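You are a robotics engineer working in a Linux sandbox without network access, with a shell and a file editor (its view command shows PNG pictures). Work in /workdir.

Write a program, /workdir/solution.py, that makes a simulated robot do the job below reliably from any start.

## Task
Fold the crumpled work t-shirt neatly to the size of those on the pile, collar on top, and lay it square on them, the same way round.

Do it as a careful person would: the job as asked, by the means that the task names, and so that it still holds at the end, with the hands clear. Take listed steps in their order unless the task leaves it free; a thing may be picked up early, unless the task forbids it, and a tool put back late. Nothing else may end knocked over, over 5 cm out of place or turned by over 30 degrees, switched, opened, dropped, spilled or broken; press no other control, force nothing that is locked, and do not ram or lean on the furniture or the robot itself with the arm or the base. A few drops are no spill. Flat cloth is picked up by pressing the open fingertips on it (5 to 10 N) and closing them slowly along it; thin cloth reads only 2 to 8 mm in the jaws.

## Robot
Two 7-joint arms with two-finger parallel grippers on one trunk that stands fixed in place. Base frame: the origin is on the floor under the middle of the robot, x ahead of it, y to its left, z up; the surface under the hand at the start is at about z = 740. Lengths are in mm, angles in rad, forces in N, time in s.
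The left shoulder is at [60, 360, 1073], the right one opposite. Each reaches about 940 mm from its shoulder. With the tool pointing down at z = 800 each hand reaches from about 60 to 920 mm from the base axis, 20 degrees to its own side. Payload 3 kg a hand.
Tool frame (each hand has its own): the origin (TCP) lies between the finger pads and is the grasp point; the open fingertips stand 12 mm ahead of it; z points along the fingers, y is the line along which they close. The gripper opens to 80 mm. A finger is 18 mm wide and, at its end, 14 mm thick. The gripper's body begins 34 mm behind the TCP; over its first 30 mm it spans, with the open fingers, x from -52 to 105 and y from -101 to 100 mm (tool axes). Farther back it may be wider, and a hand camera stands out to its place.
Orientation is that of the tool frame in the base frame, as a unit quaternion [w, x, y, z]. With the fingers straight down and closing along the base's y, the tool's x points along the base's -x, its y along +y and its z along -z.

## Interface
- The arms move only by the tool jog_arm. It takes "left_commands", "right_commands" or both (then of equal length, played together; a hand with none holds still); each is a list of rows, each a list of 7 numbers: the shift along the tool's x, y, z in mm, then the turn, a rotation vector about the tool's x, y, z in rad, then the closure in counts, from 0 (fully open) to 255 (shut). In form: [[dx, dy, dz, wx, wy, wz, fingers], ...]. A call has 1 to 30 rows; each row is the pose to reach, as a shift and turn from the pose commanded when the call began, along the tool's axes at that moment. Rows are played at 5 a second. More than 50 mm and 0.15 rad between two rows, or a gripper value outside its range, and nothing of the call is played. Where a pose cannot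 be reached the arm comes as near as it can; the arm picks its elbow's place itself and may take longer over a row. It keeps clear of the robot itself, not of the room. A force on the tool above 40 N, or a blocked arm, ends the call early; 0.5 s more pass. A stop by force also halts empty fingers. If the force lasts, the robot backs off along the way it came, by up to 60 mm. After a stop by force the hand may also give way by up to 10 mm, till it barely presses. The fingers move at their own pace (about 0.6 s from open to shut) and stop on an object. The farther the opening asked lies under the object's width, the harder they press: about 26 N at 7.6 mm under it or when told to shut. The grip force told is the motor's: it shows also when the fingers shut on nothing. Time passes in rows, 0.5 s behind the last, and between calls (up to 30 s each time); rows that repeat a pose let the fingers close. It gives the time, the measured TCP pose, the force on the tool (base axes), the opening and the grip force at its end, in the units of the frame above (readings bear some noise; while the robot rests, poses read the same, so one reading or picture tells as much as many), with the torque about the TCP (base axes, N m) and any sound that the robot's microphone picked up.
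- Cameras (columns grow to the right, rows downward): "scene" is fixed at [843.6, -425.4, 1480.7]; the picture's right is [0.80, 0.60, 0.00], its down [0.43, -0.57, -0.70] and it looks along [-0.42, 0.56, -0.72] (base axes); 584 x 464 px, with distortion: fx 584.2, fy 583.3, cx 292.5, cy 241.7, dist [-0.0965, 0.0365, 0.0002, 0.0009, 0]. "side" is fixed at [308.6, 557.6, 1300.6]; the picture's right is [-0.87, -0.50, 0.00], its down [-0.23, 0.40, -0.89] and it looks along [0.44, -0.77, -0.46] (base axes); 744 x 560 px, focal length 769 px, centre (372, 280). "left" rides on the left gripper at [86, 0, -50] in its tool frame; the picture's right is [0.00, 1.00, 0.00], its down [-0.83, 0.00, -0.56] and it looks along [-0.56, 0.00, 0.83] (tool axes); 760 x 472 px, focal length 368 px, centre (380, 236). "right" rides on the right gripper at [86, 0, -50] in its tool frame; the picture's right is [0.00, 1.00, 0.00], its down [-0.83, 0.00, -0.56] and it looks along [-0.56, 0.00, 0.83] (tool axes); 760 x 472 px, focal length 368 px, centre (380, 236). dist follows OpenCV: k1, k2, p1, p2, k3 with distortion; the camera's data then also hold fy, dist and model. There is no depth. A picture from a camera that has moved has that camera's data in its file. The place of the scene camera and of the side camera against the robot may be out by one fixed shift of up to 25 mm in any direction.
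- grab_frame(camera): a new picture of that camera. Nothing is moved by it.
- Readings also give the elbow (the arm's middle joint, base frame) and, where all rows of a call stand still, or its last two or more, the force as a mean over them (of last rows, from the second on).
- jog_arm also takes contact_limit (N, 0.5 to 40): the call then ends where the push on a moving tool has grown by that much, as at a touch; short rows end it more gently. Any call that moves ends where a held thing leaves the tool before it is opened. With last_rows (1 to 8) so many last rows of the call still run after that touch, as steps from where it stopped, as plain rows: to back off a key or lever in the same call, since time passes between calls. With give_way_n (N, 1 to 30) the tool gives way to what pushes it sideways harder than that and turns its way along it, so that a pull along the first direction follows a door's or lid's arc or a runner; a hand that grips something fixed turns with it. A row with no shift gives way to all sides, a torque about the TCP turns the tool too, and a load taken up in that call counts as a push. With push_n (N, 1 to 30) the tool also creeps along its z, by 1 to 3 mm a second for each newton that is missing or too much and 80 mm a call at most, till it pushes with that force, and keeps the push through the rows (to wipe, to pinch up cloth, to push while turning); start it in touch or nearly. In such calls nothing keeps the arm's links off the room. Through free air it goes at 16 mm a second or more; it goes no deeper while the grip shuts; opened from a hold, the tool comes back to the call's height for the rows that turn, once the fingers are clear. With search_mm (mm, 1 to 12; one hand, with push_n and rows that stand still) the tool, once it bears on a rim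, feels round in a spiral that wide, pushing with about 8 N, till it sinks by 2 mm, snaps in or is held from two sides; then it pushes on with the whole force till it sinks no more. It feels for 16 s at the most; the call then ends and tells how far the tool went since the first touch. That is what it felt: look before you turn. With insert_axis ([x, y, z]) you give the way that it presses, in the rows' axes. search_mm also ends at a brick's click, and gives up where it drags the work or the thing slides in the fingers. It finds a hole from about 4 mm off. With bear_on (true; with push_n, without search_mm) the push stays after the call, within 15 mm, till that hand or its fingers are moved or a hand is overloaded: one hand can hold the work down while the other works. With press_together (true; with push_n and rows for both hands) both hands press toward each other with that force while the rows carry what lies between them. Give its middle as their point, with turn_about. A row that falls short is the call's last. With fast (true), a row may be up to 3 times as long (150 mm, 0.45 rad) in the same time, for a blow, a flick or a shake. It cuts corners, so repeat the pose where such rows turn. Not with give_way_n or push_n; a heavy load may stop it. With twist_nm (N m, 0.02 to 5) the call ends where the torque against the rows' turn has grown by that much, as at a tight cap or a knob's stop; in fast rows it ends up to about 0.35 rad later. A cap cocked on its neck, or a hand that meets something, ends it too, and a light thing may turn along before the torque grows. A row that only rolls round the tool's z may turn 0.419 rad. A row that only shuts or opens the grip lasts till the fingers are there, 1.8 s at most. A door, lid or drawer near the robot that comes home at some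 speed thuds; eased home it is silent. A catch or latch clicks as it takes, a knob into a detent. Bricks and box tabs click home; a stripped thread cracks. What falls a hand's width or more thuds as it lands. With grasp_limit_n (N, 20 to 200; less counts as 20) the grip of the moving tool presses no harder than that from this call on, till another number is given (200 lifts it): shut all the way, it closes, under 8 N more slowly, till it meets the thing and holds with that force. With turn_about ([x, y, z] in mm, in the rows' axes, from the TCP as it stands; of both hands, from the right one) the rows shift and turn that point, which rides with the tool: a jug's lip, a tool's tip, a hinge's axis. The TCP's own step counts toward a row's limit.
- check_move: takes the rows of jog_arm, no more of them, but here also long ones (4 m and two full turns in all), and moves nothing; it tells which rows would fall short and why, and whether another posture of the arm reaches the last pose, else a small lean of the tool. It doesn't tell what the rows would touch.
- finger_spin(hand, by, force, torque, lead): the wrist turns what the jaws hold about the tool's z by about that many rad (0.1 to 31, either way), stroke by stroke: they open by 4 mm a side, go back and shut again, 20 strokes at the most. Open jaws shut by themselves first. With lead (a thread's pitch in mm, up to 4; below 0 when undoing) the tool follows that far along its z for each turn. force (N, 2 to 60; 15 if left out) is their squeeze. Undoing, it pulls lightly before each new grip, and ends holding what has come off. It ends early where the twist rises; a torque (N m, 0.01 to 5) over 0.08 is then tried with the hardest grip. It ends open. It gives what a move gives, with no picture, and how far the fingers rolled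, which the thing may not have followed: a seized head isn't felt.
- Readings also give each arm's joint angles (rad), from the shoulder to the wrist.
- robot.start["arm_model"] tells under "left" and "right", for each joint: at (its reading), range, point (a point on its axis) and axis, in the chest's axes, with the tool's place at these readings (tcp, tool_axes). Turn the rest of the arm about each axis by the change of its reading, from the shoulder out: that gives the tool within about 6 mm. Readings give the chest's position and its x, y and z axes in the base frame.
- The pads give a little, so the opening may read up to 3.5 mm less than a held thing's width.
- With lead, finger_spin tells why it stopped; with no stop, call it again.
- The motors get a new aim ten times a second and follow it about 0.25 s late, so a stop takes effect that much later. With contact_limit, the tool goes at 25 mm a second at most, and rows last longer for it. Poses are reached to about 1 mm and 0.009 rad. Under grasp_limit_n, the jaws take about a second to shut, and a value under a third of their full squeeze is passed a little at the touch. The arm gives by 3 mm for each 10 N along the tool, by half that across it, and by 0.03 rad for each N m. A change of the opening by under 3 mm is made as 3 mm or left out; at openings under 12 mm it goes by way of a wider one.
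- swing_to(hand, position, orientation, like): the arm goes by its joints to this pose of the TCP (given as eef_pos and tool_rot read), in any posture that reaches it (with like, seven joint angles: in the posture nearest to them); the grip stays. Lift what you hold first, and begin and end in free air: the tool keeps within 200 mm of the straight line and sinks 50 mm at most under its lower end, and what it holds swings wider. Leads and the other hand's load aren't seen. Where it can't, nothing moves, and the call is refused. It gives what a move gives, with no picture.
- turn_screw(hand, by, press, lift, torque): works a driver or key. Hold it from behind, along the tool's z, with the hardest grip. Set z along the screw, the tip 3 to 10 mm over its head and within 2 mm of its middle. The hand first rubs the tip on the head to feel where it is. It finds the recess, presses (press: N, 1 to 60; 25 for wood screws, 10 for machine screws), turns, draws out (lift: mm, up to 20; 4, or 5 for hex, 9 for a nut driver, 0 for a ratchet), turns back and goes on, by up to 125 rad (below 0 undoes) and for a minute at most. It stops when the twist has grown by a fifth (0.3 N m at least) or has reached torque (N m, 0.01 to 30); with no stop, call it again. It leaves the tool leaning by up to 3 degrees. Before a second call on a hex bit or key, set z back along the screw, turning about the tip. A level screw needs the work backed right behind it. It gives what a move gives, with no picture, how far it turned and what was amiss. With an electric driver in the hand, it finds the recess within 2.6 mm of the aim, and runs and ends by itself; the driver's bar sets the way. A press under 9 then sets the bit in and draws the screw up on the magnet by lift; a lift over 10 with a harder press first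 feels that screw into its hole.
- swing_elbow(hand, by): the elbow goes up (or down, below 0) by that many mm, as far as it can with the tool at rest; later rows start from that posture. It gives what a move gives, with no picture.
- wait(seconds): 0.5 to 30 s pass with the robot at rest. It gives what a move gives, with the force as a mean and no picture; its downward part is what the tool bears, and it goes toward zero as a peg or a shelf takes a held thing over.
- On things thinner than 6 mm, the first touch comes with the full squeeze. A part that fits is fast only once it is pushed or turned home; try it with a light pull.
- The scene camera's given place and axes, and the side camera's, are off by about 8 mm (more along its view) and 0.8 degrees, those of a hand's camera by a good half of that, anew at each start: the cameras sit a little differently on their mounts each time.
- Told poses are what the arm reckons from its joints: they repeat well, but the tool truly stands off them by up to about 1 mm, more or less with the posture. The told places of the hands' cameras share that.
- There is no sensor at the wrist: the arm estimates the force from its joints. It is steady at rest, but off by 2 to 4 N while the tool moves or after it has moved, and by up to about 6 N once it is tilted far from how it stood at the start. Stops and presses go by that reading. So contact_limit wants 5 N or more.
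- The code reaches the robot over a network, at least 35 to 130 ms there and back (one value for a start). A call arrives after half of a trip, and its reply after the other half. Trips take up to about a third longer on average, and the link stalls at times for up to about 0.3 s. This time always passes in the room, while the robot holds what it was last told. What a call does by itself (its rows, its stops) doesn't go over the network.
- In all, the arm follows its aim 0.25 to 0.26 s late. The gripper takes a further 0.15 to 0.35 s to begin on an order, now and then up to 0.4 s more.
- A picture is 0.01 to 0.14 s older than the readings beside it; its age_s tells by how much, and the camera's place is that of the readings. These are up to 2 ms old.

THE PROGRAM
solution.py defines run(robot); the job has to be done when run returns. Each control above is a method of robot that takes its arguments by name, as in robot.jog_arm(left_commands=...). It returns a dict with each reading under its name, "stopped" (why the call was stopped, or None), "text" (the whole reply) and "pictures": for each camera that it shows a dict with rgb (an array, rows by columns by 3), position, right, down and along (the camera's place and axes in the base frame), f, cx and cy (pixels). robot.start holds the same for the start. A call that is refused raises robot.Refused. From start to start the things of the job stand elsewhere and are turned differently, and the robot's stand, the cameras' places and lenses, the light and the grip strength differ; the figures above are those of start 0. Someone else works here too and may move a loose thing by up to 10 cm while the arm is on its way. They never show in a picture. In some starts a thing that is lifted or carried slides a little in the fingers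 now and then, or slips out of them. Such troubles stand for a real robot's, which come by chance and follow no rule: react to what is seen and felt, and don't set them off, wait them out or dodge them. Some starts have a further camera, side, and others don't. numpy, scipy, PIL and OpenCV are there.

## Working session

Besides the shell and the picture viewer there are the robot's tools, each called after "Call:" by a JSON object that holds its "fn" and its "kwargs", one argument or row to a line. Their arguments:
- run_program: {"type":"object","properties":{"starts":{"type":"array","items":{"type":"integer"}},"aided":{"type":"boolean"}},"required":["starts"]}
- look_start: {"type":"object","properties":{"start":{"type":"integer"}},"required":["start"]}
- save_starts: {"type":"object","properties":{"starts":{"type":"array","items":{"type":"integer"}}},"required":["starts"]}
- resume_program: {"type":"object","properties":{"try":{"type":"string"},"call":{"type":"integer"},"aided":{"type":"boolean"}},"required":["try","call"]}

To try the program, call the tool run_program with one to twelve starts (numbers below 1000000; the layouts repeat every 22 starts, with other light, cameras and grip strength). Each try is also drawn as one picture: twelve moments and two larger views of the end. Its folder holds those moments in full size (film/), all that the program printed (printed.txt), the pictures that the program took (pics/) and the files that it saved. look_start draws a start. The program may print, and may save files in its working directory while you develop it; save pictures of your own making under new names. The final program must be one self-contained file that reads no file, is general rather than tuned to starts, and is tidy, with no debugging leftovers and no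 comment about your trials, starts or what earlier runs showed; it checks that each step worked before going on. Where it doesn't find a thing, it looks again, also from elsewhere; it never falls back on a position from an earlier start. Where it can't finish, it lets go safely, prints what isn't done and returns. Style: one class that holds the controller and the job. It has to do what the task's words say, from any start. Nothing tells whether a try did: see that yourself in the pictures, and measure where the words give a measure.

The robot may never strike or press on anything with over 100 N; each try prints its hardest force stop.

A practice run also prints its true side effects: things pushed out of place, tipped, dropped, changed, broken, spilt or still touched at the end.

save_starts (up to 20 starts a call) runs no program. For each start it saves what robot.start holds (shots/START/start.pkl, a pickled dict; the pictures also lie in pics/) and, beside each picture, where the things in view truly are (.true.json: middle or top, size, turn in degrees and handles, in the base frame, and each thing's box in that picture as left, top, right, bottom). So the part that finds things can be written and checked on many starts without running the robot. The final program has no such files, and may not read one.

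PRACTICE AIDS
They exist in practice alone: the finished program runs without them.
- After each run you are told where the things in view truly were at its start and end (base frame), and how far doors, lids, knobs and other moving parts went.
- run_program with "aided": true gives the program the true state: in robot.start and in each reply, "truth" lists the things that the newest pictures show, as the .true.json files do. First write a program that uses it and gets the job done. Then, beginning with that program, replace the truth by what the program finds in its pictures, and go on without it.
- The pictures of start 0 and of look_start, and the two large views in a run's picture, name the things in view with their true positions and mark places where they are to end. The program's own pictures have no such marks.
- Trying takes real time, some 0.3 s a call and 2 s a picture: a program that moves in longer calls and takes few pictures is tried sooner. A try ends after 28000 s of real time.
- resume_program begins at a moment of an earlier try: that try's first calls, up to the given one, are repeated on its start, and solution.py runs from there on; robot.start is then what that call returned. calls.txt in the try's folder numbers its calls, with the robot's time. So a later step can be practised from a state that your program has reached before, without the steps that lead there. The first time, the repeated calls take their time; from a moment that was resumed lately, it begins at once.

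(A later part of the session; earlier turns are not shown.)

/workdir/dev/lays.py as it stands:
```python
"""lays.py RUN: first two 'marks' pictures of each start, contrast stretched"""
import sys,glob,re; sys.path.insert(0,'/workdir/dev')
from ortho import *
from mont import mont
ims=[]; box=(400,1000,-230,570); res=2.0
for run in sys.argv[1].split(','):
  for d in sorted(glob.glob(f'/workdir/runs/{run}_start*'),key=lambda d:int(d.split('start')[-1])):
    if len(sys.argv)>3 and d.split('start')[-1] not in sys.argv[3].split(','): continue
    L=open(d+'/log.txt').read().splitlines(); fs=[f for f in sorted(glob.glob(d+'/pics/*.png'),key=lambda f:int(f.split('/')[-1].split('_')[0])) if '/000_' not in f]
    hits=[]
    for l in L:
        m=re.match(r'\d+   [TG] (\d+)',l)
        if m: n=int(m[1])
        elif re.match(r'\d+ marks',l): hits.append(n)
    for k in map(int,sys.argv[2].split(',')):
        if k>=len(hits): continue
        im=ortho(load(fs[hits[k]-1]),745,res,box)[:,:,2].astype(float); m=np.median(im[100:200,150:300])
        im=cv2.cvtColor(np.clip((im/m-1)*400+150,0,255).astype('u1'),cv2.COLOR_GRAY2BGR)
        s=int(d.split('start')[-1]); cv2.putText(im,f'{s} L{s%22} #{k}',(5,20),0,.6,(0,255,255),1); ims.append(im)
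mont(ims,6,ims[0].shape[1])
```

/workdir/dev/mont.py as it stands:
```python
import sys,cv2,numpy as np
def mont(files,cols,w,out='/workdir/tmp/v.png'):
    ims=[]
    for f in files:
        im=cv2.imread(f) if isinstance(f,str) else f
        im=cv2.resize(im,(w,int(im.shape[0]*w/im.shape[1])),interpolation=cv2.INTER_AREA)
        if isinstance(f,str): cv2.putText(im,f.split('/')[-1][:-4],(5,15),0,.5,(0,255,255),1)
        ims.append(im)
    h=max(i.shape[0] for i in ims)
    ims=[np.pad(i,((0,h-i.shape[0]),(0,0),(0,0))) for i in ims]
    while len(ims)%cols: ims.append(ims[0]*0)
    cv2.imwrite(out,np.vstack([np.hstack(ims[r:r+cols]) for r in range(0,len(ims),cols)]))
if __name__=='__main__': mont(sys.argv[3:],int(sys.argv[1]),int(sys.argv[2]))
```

View /workdir/tmp/v.png

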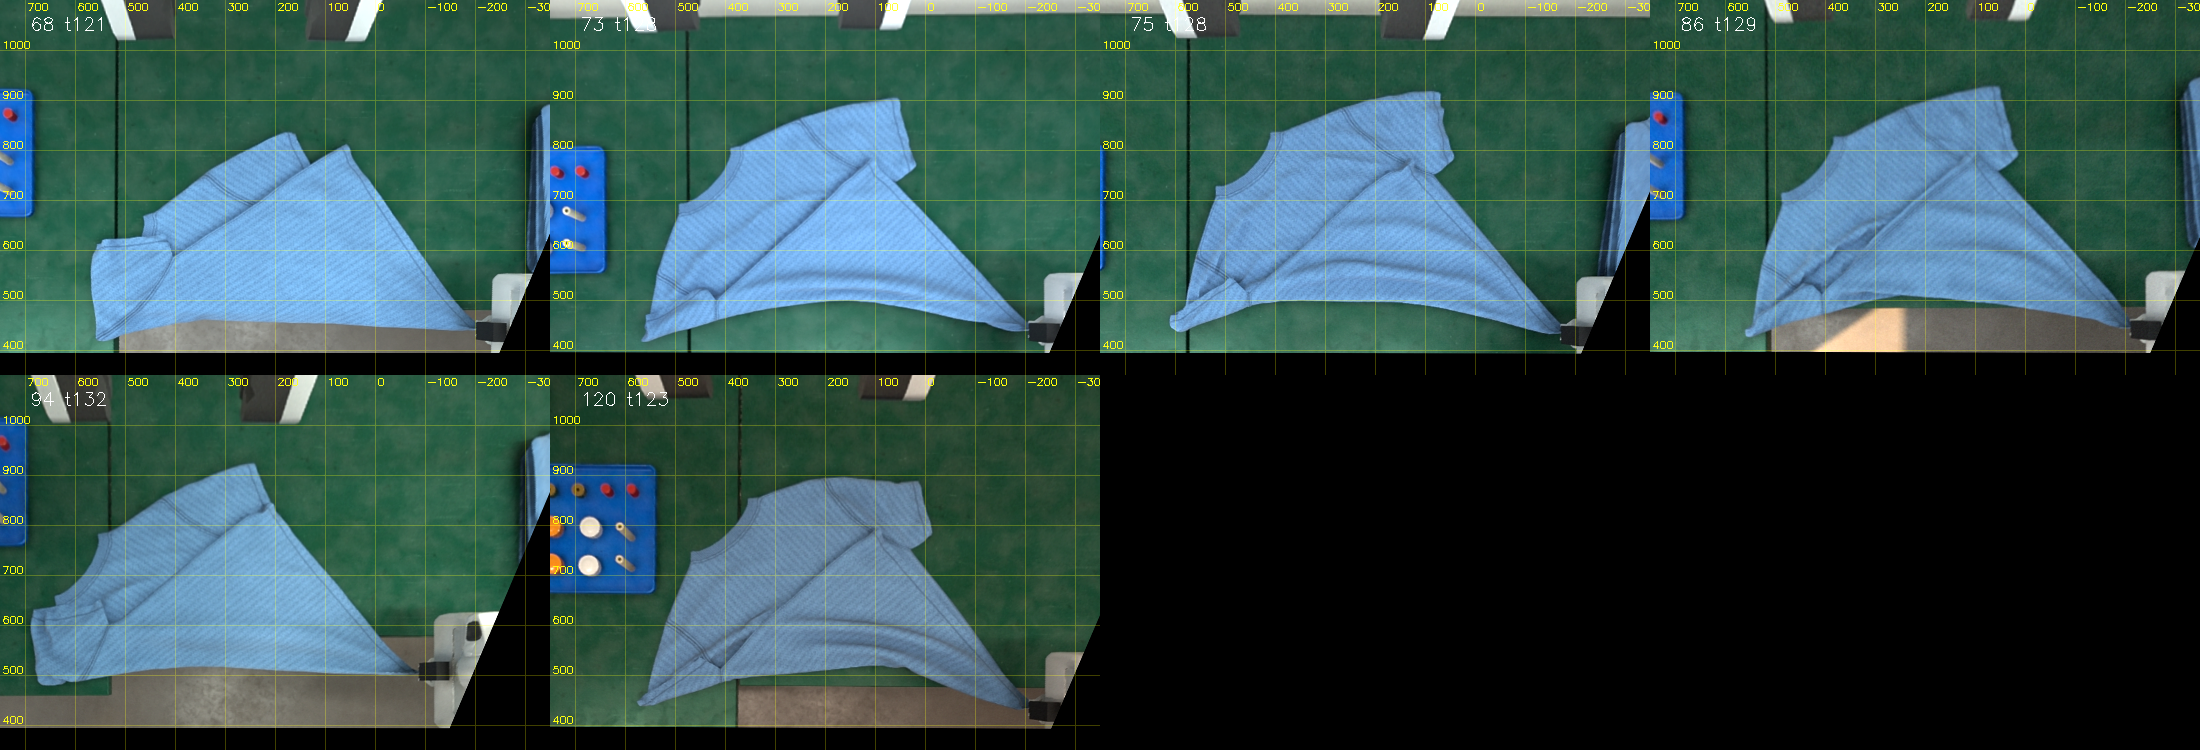

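```bash
cd /workdir; python3 dev/at.py 074 'shoulder' 4 2 350 1100 -350 750 745 120,75,86,94,68,116; for s in 120 75 86 94; do echo == $s; grep -B6 -E '^5[0-9]+ shoulder|^6[0-9]+ shoulder' runs/074_start$s/log.txt | grep ' T ' | cut -c1-170; done
```

```text
6
== 120
561   T 27 [[844 -4 751] [441 -217 764] [746 236 762] [722 529 745]] neck [492 508 746] open 0.63 top 781 box 
== 75
602   T 29 [[466 587 745] [830 428 742] [748 -96 743] [762 154 760]] neck [487 -118 755] open 0.62 top 776 box 
== 86
564   T 27 [[816 52 754] [441 -202 764] [808 185 749] [618 549 745]] neck [583 480 749] open 0.56 top 785 box 
== 94
561   T 23 [[503 -112 751] [838 201 742] [603 665 741] [821 330 746]] neck [546 581 767] open 0.45 top 773 box [[816 162 742] [629 661 742] [492 665 765] [502 -112 758]]
```

View /workdir/tmp/v.png

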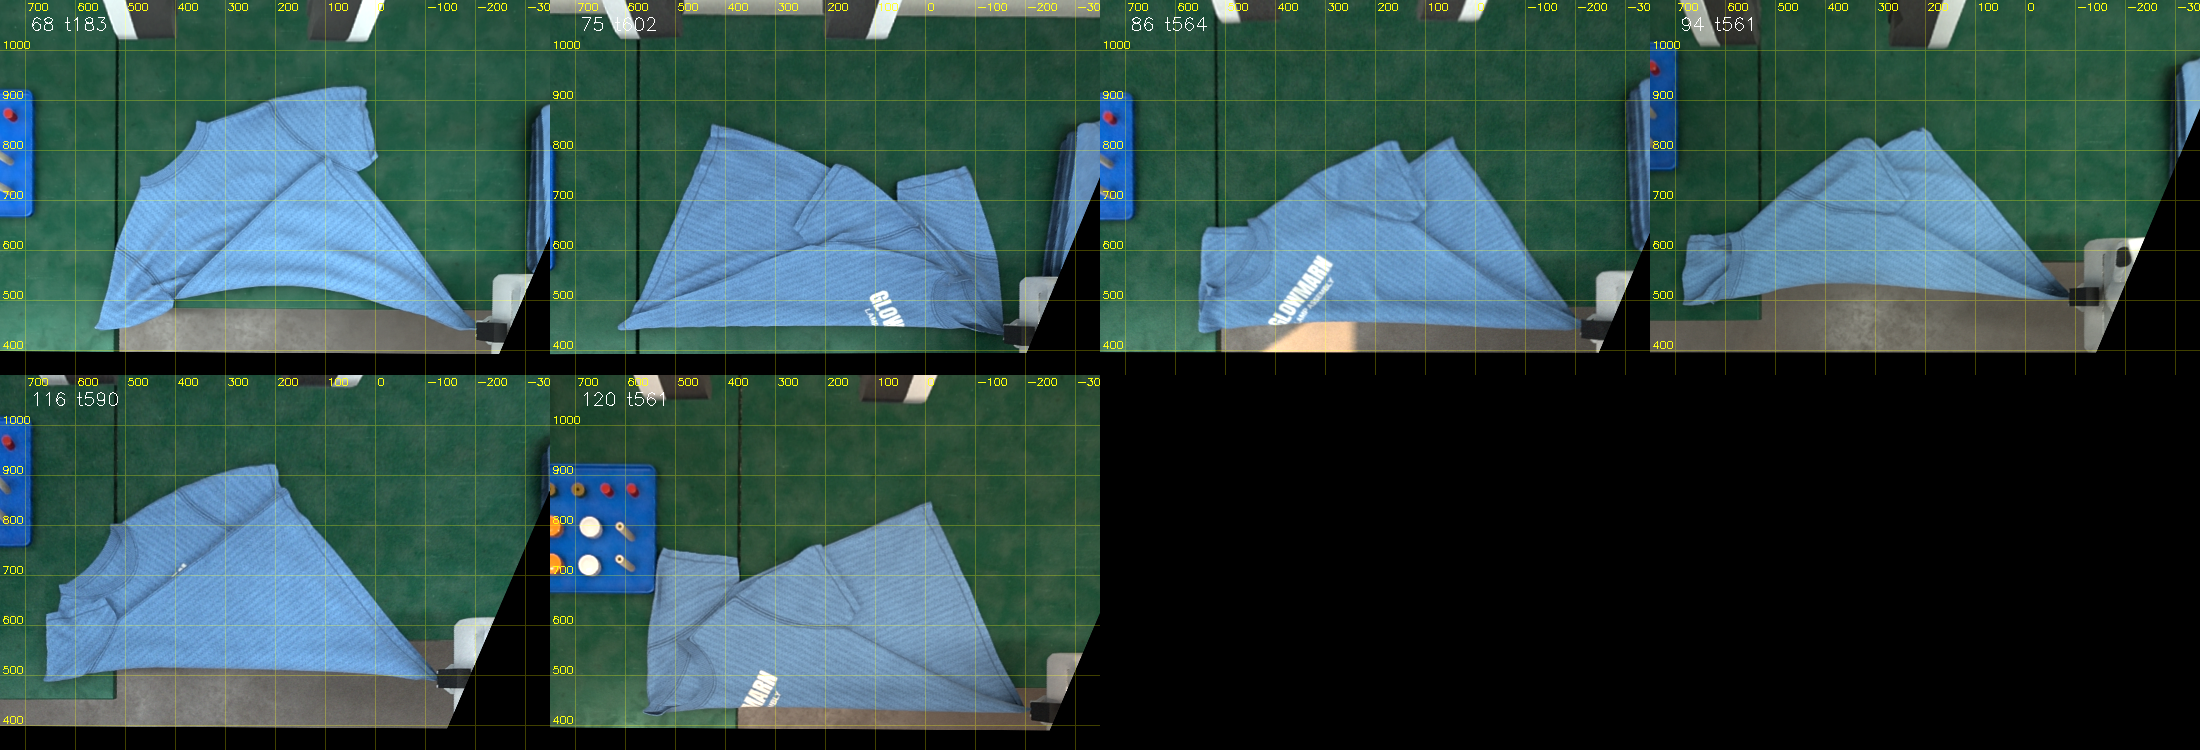

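```bash
cd /workdir; for s in 68 70 81; do echo == $s; awk '/ stack /{f=1} f' runs/074_start$s/log.txt | grep -E 'slide|shove|jam| pile|  P ' | cut -c1-200 | head -34; done
```

```text
== 68
482 TROUBLE the shirt does not lie square on the pile
501   . slide_pile l:[557 36 758] F[-2, 0, -1] w76.9 r:[570 -305 758] F[0, 1, 0] w76.9 
501 slide [728 -361] [130 5.71 0]
504   . slide_pile l:[557 12.6 758] F[-4, 17, 4] w76.6 r:[569 -284 758] F[1, -18, -1] w77.2 
505   . slide_pile l:[559 6.6 758] F[0, 1, -2] w76.9 r:[571 -291 758] F[-2, -2, 0] w76.9 stopped in row 3 (left hand): the force on the tool passed its limit at 40 N (the readings are from after the s
505 jam
506   . slide_pile l:[559 23 889] F[-2, 0, -3] w76.9 r:[572 -306 888] F[1, 1, 0] w76.9 
513 pile [[696 -136] 1.69]
521   . slide_pile l:[562 31 759] F[-2, 1, 1] w76.9 r:[571 -310 759] F[0, 1, 1] w76.9 
521 slide [728 -361] [130 3.84 0]
523   . slide_pile l:[563 9 759] F[-6, 20, 4] w76.6 r:[570 -288 759] F[-1, -18, 4] w77.2 
524   . slide_pile l:[564 5 759] F[0, 0, 0] w76.9 r:[572 -292 759] F[-1, 0, 0] w76.9 stopped in row 2 (left hand): the force on the tool passed its limit at 40 N (the readings are from after the stop)
524 jam
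525   . slide_pile l:[564 21 888] F[-2, 2, -2] w76.9 r:[572 -308 889] F[-1, 0, -1] w76.9 
532 pile [[698 -139] 1.05]
539   . slide_pile l:[565 30 758] F[1, 1, 0] w76.9 r:[571 -312 759] F[0, 0, 1] w76.9 
539 slide [728 -361] [130 2.39 0]
542   . slide_pile l:[566 7.1 758] F[-5, 18, 2] w76.6 r:[571 -289 759] F[-1, -18, 1] w76.9 
543   . slide_pile l:[568 2.8 758] F[-1, 2, -1] w76.9 r:[572 -294 759] F[-2, 0, 0] w76.9 stopped in row 2 (left hand): the force on the tool passed its limit at 40 N (the readings are from after the s
543 jam
544   . slide_pile l:[566 19.6 888] F[0, 1, 0] w76.9 r:[572 -309 890] F[0, 1, -2] w76.9 
551 pile [[701 -143] 0.29]
559   . slide_pile l:[570 28 759] F[-1, 1, 1] w76.9 r:[572 -314 758] F[-2, 0, -1] w76.9 
559 slide [728 -361] [130 0.66 0]
561   . slide_pile l:[571 4.8 758] F[-3, 17, 4] w76.6 r:[572 -292 758] F[-3, -18, 1] w76.9 
566   . slide_pile l:[595 -212 758] F[0, 12, -2] w77.2 r:[604 -509 757] F[-1, -8, -3] w76.9 
568   . slide_pile l:[593 -200 889] F[-1, 1, -2] w76.9 r:[605 -522 886] F[-1, -2, 0] w76.9 
574 pile [[732 -356] 2.19]
574 shove -90 85 [727 -178 758] [724 -288 758]
578   . shove l:[401 540 1150] F[-1, 2, -1] w76.9 r:[727 -177 758] F[-3, 1, 1] w76.9 
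583   . shove l:[401 540 1150] F[0, 0, -1] w76.9 r:[724 -289 758] F[-1, 3, 0] w76.9 
584   . shove l:[401 540 1150] F[0, 1, -2] w76.9 r:[724 -274 888] F[-1, 1, -1] w76.9 
587 pile [[724 -438] -1.1]
== 70
402   . slide_pile l:[584 43 758] F[1, -1, 2] w77.4 r:[590 -304 759] F[0, 2, 0] w77.1 
402 slide [713 -377] [100 1.62 0]
405   . slide_pile l:[586 20 758] F[0, 18, 4] w77.4 r:[590 -282 760] F[-2, -19, 0] w77.1 
407   . slide_pile l:[590 -24 758] F[2, 2, 2] w77.4 r:[596 -327 759] F[0, -2, 1] w77.1 stopped in row 6 (left hand): the force on the tool passed its limit at 40 N (the readings are from after the sto
407 jam
409   . slide_pile l:[591 -8 889] F[0, -1, 3] w77.4 r:[595 -343 889] F[0, 0, 1] w77.1 
415 pile [[692 -173] 1.19]
424   . slide_pile l:[589 -1.8 759] F[2, 0, 2] w77.4 r:[596 -348 759] F[0, 0, 2] w77.1 
424 slide [713 -377] [100 2.07 0]
427   . slide_pile l:[591 -23 759] F[-1, 16, 4] w77.4 r:[595 -326 759] F[0, -18, 0] w77.1 
428   . slide_pile l:[596 -67 759] F[1, 1, 2] w77.4 r:[601 -371 760] F[0, 0, 0] w77.1 stopped in row 6 (left hand): the force on the tool passed its limit at 40 N (the readings are from after the stop
428 jam
430   . slide_pile l:[594 -51 888] F[1, -1, 0] w77.4 r:[601 -385 889] F[-1, 1, 2] w77.1 
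436 pile [[697 -216] 1.62]
445   . slide_pile l:[592 -46 759] F[1, 0, 1] w77.4 r:[602 -391 759] F[0, 1, 2] w77.1 
445 slide [713 -377] [100 2.83 0]
447   . slide_pile l:[594 -68 759] F[0, 18, 4] w77.4 r:[601 -370 760] F[0, -18, 1] w77.1 
451   . slide_pile l:[609 -228 759] F[1, 12, 2] w77.4 r:[620 -531 759] F[0, -6, 2] w77.1 
453   . slide_pile l:[607 -216 889] F[2, 0, 2] w77.4 r:[622 -543 887] F[0, 1, 2] w77.1 
460 pile [[713 -373] 2.64]
461 pile [[713 -373] 2.61]
== 81
408   . slide_pile l:[542 14.7 759] F[0, 1, 1] w76.6 r:[613 -324 760] F[-2, -3, 2] w77.0 
408 slide [790 -329] [117 25 0]
410   . slide_pile l:[547 -7.5 758] F[-5, 19, 1] w76.4 r:[610 -302 760] F[0, -17, 3] w77.3 
411   . slide_pile l:[550 -15 757] F[0, 1, 0] w76.6 r:[614 -310 760] F[-3, -3, 2] w77.0 stopped in row 3 (left hand): the force on the tool passed its limit at 40 N (the readings are from after the st
411 jam
413   . slide_pile l:[546 1.5 887] F[0, 1, 0] w76.6 r:[616 -325 890] F[-1, -2, 1] w77.0 
420 pile [[698 -137] 12.75]
428   . slide_pile l:[543 5.8 760] F[-1, 1, 1] w76.6 r:[619 -332 759] F[0, -2, 4] w77.0 
428 slide [790 -329] [117 26 0]
430   . slide_pile l:[549 -16.8 758] F[-6, 18, 1] w76.4 r:[615 -311 759] F[0, -17, 1] w77.3 
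435   . slide_pile l:[641 -207 759] F[-2, 10, -1] w76.6 r:[711 -500 758] F[-3, -7, 4] w77.0 
437   . slide_pile l:[636 -194 893] F[-1, 0, 1] w76.6 r:[715 -513 887] F[-4, -3, 2] w77.0 
444 pile [[791 -326] 14.49]
444 shove -90 82 [748 -147 759] [762 -258 759]
448   . shove l:[400 540 1150] F[0, 1, 0] w76.6 r:[747 -147 759] F[-2, -1, 4] w77.0 
453   . shove l:[400 540 1150] F[0, 0, 0] w76.6 r:[762 -258 760] F[-2, 2, 3] w77.0 
454   . shove l:[401 540 1150] F[1, 0, 0] w76.6 r:[760 -243 888] F[-3, 0, 1] w77.0 
457 pile [[790 -407] 7.94]
457 pile [[791 -407] 8.1]
```

```bash
cd /workdir; for d in runs/07[1-4]_*; do grep -E -A400 '^[0-9]+ edge target 6' $d/log.txt | grep -E '^[0-9]+ (edge target 6|shoulder|TROUBLE|marks|white)' | awk -v d=${d#runs/} '/edge target/{t=$0; n=0; printf "\n%s %s ", d, $1" "$4" "$7" "$8; next} n<2{sub(/^[0-9]+ /,""); if($1=="marks"){printf "| flat area %s ",$NF} else printf "| %s ", substr($0,1,45); n++}'; done | grep -v '^$'; python3 - <<'E'
import json,glob
f=sorted(glob.glob('/workdir/shots/45/*.true.json')+glob.glob('/workdir/shots/45/pics/*.true.json'))[0]
print(open(f).read()[:1500])
E
```

```text
073_start66 121 630 [-0.9 -0.44] | shoulder [41 49] | flat area 226076 
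073_start67 127 630 [-0.94 -0.34] | shoulder [34 43] | flat area 256220 
073_start71 121 630 [-0.94 -0.35] | shoulder [32 43] | flat area 254168 
073_start72 125 630 [-0.85 -0.53] | shoulder [43 55] | flat area 210412 
073_start72 491 630 [-0.92 -0.4] | shoulder [63 69] | TROUBLE the shoulder does not show on the spr 
073_start72 558 630 [-0.74 -0.67] | shoulder [62 68] | TROUBLE the shoulder does not show on the spr 
073_start74 124 630 [-0.97 -0.24] | shoulder [37 44] | flat area 254156 
073_start76 132 630 [-0.96 -0.29] | shoulder [38 44] | flat area 240468 
073_start76 516 630 [-0.9 -0.43] | shoulder [41 50] | flat area 231340 
073_start78 120 630 [-0.92 -0.39] | shoulder [34 44] | flat area 256500 
073_start79 119 630 [-0.86 -0.52] | shoulder [40 51] | flat area 245652 
073_start80 159 630 [-0.94 -0.34] | shoulder [35 44] | flat area 228000 
073_start82 122 630 [-0.96 -0.27] | shoulder [37 44] | flat area 262240 
073_start83 130 630 [-0.96 -0.27] | shoulder [37 44] | flat area 268308 
073_start87 129 630 [-0.99 -0.16] | shoulder [38 44] | flat area 248640 
074_start116 124 630 [-0.86 -0.51] | shoulder [44 55] | flat area 217640 
074_start116 433 65 [-0.83 -0.56] | TROUBLE the right hand cannot reach the cloth | TROUBLE a move was stopped: stopped in row 3  
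074_start116 590 630 [-0.89 -0.46] | shoulder [42 52] 
074_start120 123 630 [-0.96 -0.27] | shoulder [37 44] | flat area 261844 
074_start120 561 630 [0.44 -0.9] | shoulder [60 66] | TROUBLE the shoulder does not show on the spr 
074_start68 121 630 [-0.78 -0.62] | shoulder [50 60] | TROUBLE the shoulder does not show on the spr 
074_start68 183 630 [-0.92 -0.38] | shoulder [33 43] | flat area 256724 
074_start69 127 630 [-0.84 -0.54] | shoulder [41 52] | flat area 269284 
074_start70 129 630 [-0.96 -0.27] | shoulder [33 45] | flat area 254248 
074_start73 128 630 [-0.92 -0.38] | shoulder [37 47] | flat area 260220 
074_start75 128 630 [-0.93 -0.38] | shoulder [34 44] | flat area 256836 
074_start75 602 630 [-0.95 0.3] | shoulder [50 51] | TROUBLE the shoulder does not show on the spr 
074_start77 130 630 [-0.86 -0.51] | shoulder [39 51] | flat area 245616 
074_start81 124 630 [-0.95 -0.32] | shoulder [40 46] | flat area 242152 
074_start86 129 630 [-0.93 -0.37] | shoulder [32 44] | flat area 256108 
074_start86 564 630 [-0.8 -0.61] | shoulder [53 62] | TROUBLE the shoulder does not show on the spr 
074_start94 132 630 [-0.84 -0.54] | shoulder [44 54] | flat area 205460 
074_start94 561 630 [-0.75 -0.67] | shoulder [61 70] | TROUBLE the shoulder does not show on the spr 
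074_start98 126 630 [-0.98 -0.22] | shoulder [39 45] | flat area 227688 
{"time_s": 0.0, "things": [{"name": "blue work t-shirt", "centre": [597.0, -1.0, 752.0], "corners": [[722.0, 208.0, 742.0], [565.0, 285.0, 758.0], [469.0, -231.0, 750.0], [681.0, -240.0, 753.0]], "top_z": 792.0, "own_corners": [[538.0, -256.0, 741.0], [691.0, -136.0, 742.0], [669.0, 151.0, 744.0], [567.0, -210.0, 741.0]], "lies_open": 0.33, "neck": [706.0, 130.0, 742.0], "box": [0, 0, 523, 233]}, {"name": "folded work t-shirt", "centre": [735.0, -543.0, 769.0], "size": [286.0, 372.0, 20.0], "yaw": -79.0, "tilt": 0, "foot_top_z": [760.0, 779.0]}, {"name": "folded work t-shirt", "centre": [740.0, -543.0, 749.0], "size": [286.0, 372.0, 20.0], "yaw": -82.0, "tilt": 0, "foot_top_z": [736.0, 762.0]}]}
```

```bash
cd /workdir; for s in 66 80 72; do echo == $s; grep -E '^[0-9]+ (flat|white|marks|far fold|strip|edge target [0-9]{2,3} |edge [0-9])' runs/073_start$s/log.txt | cut -c1-170; done; for s in 94 116; do echo == $s; grep -E '^[0-9]+ (flat|white|marks|pull)' runs/074_start$s/log.txt | cut -c1-120 | awk '/pull/{p=$3" "$4; next} {print $0, (/marks/? "pull " p:"")}'; done; python3 dev/lays.py 073 0,1,2,3 66,80,72
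```

```text
== 66
15 edge 530 near 520 hem -153
43 edge 530 near 520 hem -153
121 edge target 630 [[858 323] [-0.9 -0.44] [-64 -49 -34 -19.07 -4.07]]
170 marks [599 543] [804 493] [822 -131] area 226076
170 white 2984
208 marks [661 541] [862 484] [880 -137] area 258604
208 white 0
208 flat [-143 -143 -145 -147 -147] [265 305 231 221 217] [219 -678]
208 edge target 95 [[932 418] [-0.66 -0.75] [-211 -196 -183]]
227 far fold 518 790 {left:[932 418] right:[866 -121]} [[671 422 764] [687 -121 764]]
245 strip -145 540 [[520 782] [518 782] [518 780] [516 776] [514 772] [514 756]]
== 80
15 edge 528 near 518 hem -156
44 edge 528 near 518 hem -156
159 edge target 630 [[898 283] [-0.94 -0.34] [-70 -55 -40 -25 -9.96]]
208 marks None [780 509] [828 -127] area 228000
208 white 4480
248 marks [639 543] [848 507] [920 -123] area 269460
248 white 0
248 flat [-123 -121 -119 -117 -113] [295 307 275 281 281] [280 -666]
248 edge target 110 [[925 430] [-0.74 -0.67] [-218 -203 -190]]
262 far fold 518 784 {left:[925 430] right:[897 -107]} [[665 434 764] [643 -107 764]]
279 strip -152 546 [[516 772] [516 774] [518 772] [520 770] [522 768] [526 758]]
== 72
15 edge 578 near 545 hem -118
48 edge 578 near 545 hem -118
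125 edge target 630 [[833 400] [-0.85 -0.53] [-58 -43 -28 -13.29 1.71]]
175 marks None [810 527] [812 -112] area 210412
175 white 1012
216 marks [677 578] [880 527] [918 -117] area 267644
216 white 0
216 flat [-161 -149 -129 -121 -123] [281 303 255 251 247] [241 -695]
259 marks None [778 538] [870 -68] area 210468
259 white 780
299 marks [663 568] [864 515] [900 -112] area 244660
299 white 0
299 flat [-147 -141 -101 -107 -113] [245 269 243 249 249] [237 -680]
341 marks None [784 520] [866 -65] area 201340
341 white 980
382 marks [665 560] [866 500] [934 -61] area 234856
382 white 0
382 flat [-123 -121 -119 -117 -115] [247 269 227 247 261] [269 -621]
410 edge 578 near 545 hem -118
491 edge target 630 [[700 466] [-0.92 -0.4] [-66 -51 -36 -21 -6.27]]
558 edge target 630 [[713 460] [-0.74 -0.67] [-48 -33 -17.56 -2.56 12.44]]
594 edge 578 near 545 hem -118
== 94
180 marks [613 602] [814 541] [826 -82] area 205460 pull 623 0.55
180 white 300 
234 marks None [802 536] [826 -94] area 198512 pull 606 3.05
234 white 0 
288 marks None [812 542] [840 -82] area 202716 pull 618 3.65
288 white 0 
340 marks None [820 529] [836 -88] area 204744 pull 605 2.6
340 white 0 
395 marks [623 591] [824 520] [852 -83] area 202296 pull 618 2.8
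395 white 0 
395 flat [-61 -65 -67 -65 -63] [243 321 215 223 225] [228 -674] 
443 marks None [796 523] [812 -94] area 190656 pull 598 3.3
443 white 0 
== 116
174 marks None [838 543] [850 -80] area 217640 pull 623 1.15
174 white 344 
224 marks [629 600] [832 542] [872 -94] area 224356 pull 618 2.05
224 white 0 
224 flat [-69 -73 -71 -71 -69] [257 327 249 247 247] [243 -694] 
277 marks None [804 543] [842 -98] area 212800 pull 617 3
277 white 0 
328 marks None [816 551] [876 -77] area 217300 pull 618 1.45
328 white 0 
380 marks None [790 551] [862 -52] area 206940 pull 618 1.2
380 white 716 
433 marks [673 587] [876 535] [950 -58] area 245352 pull 618 1.7
433 white 0 
433 flat [-115 -115 -115 -121 -121] [263 255 241 259 285] [277 -645] 
```

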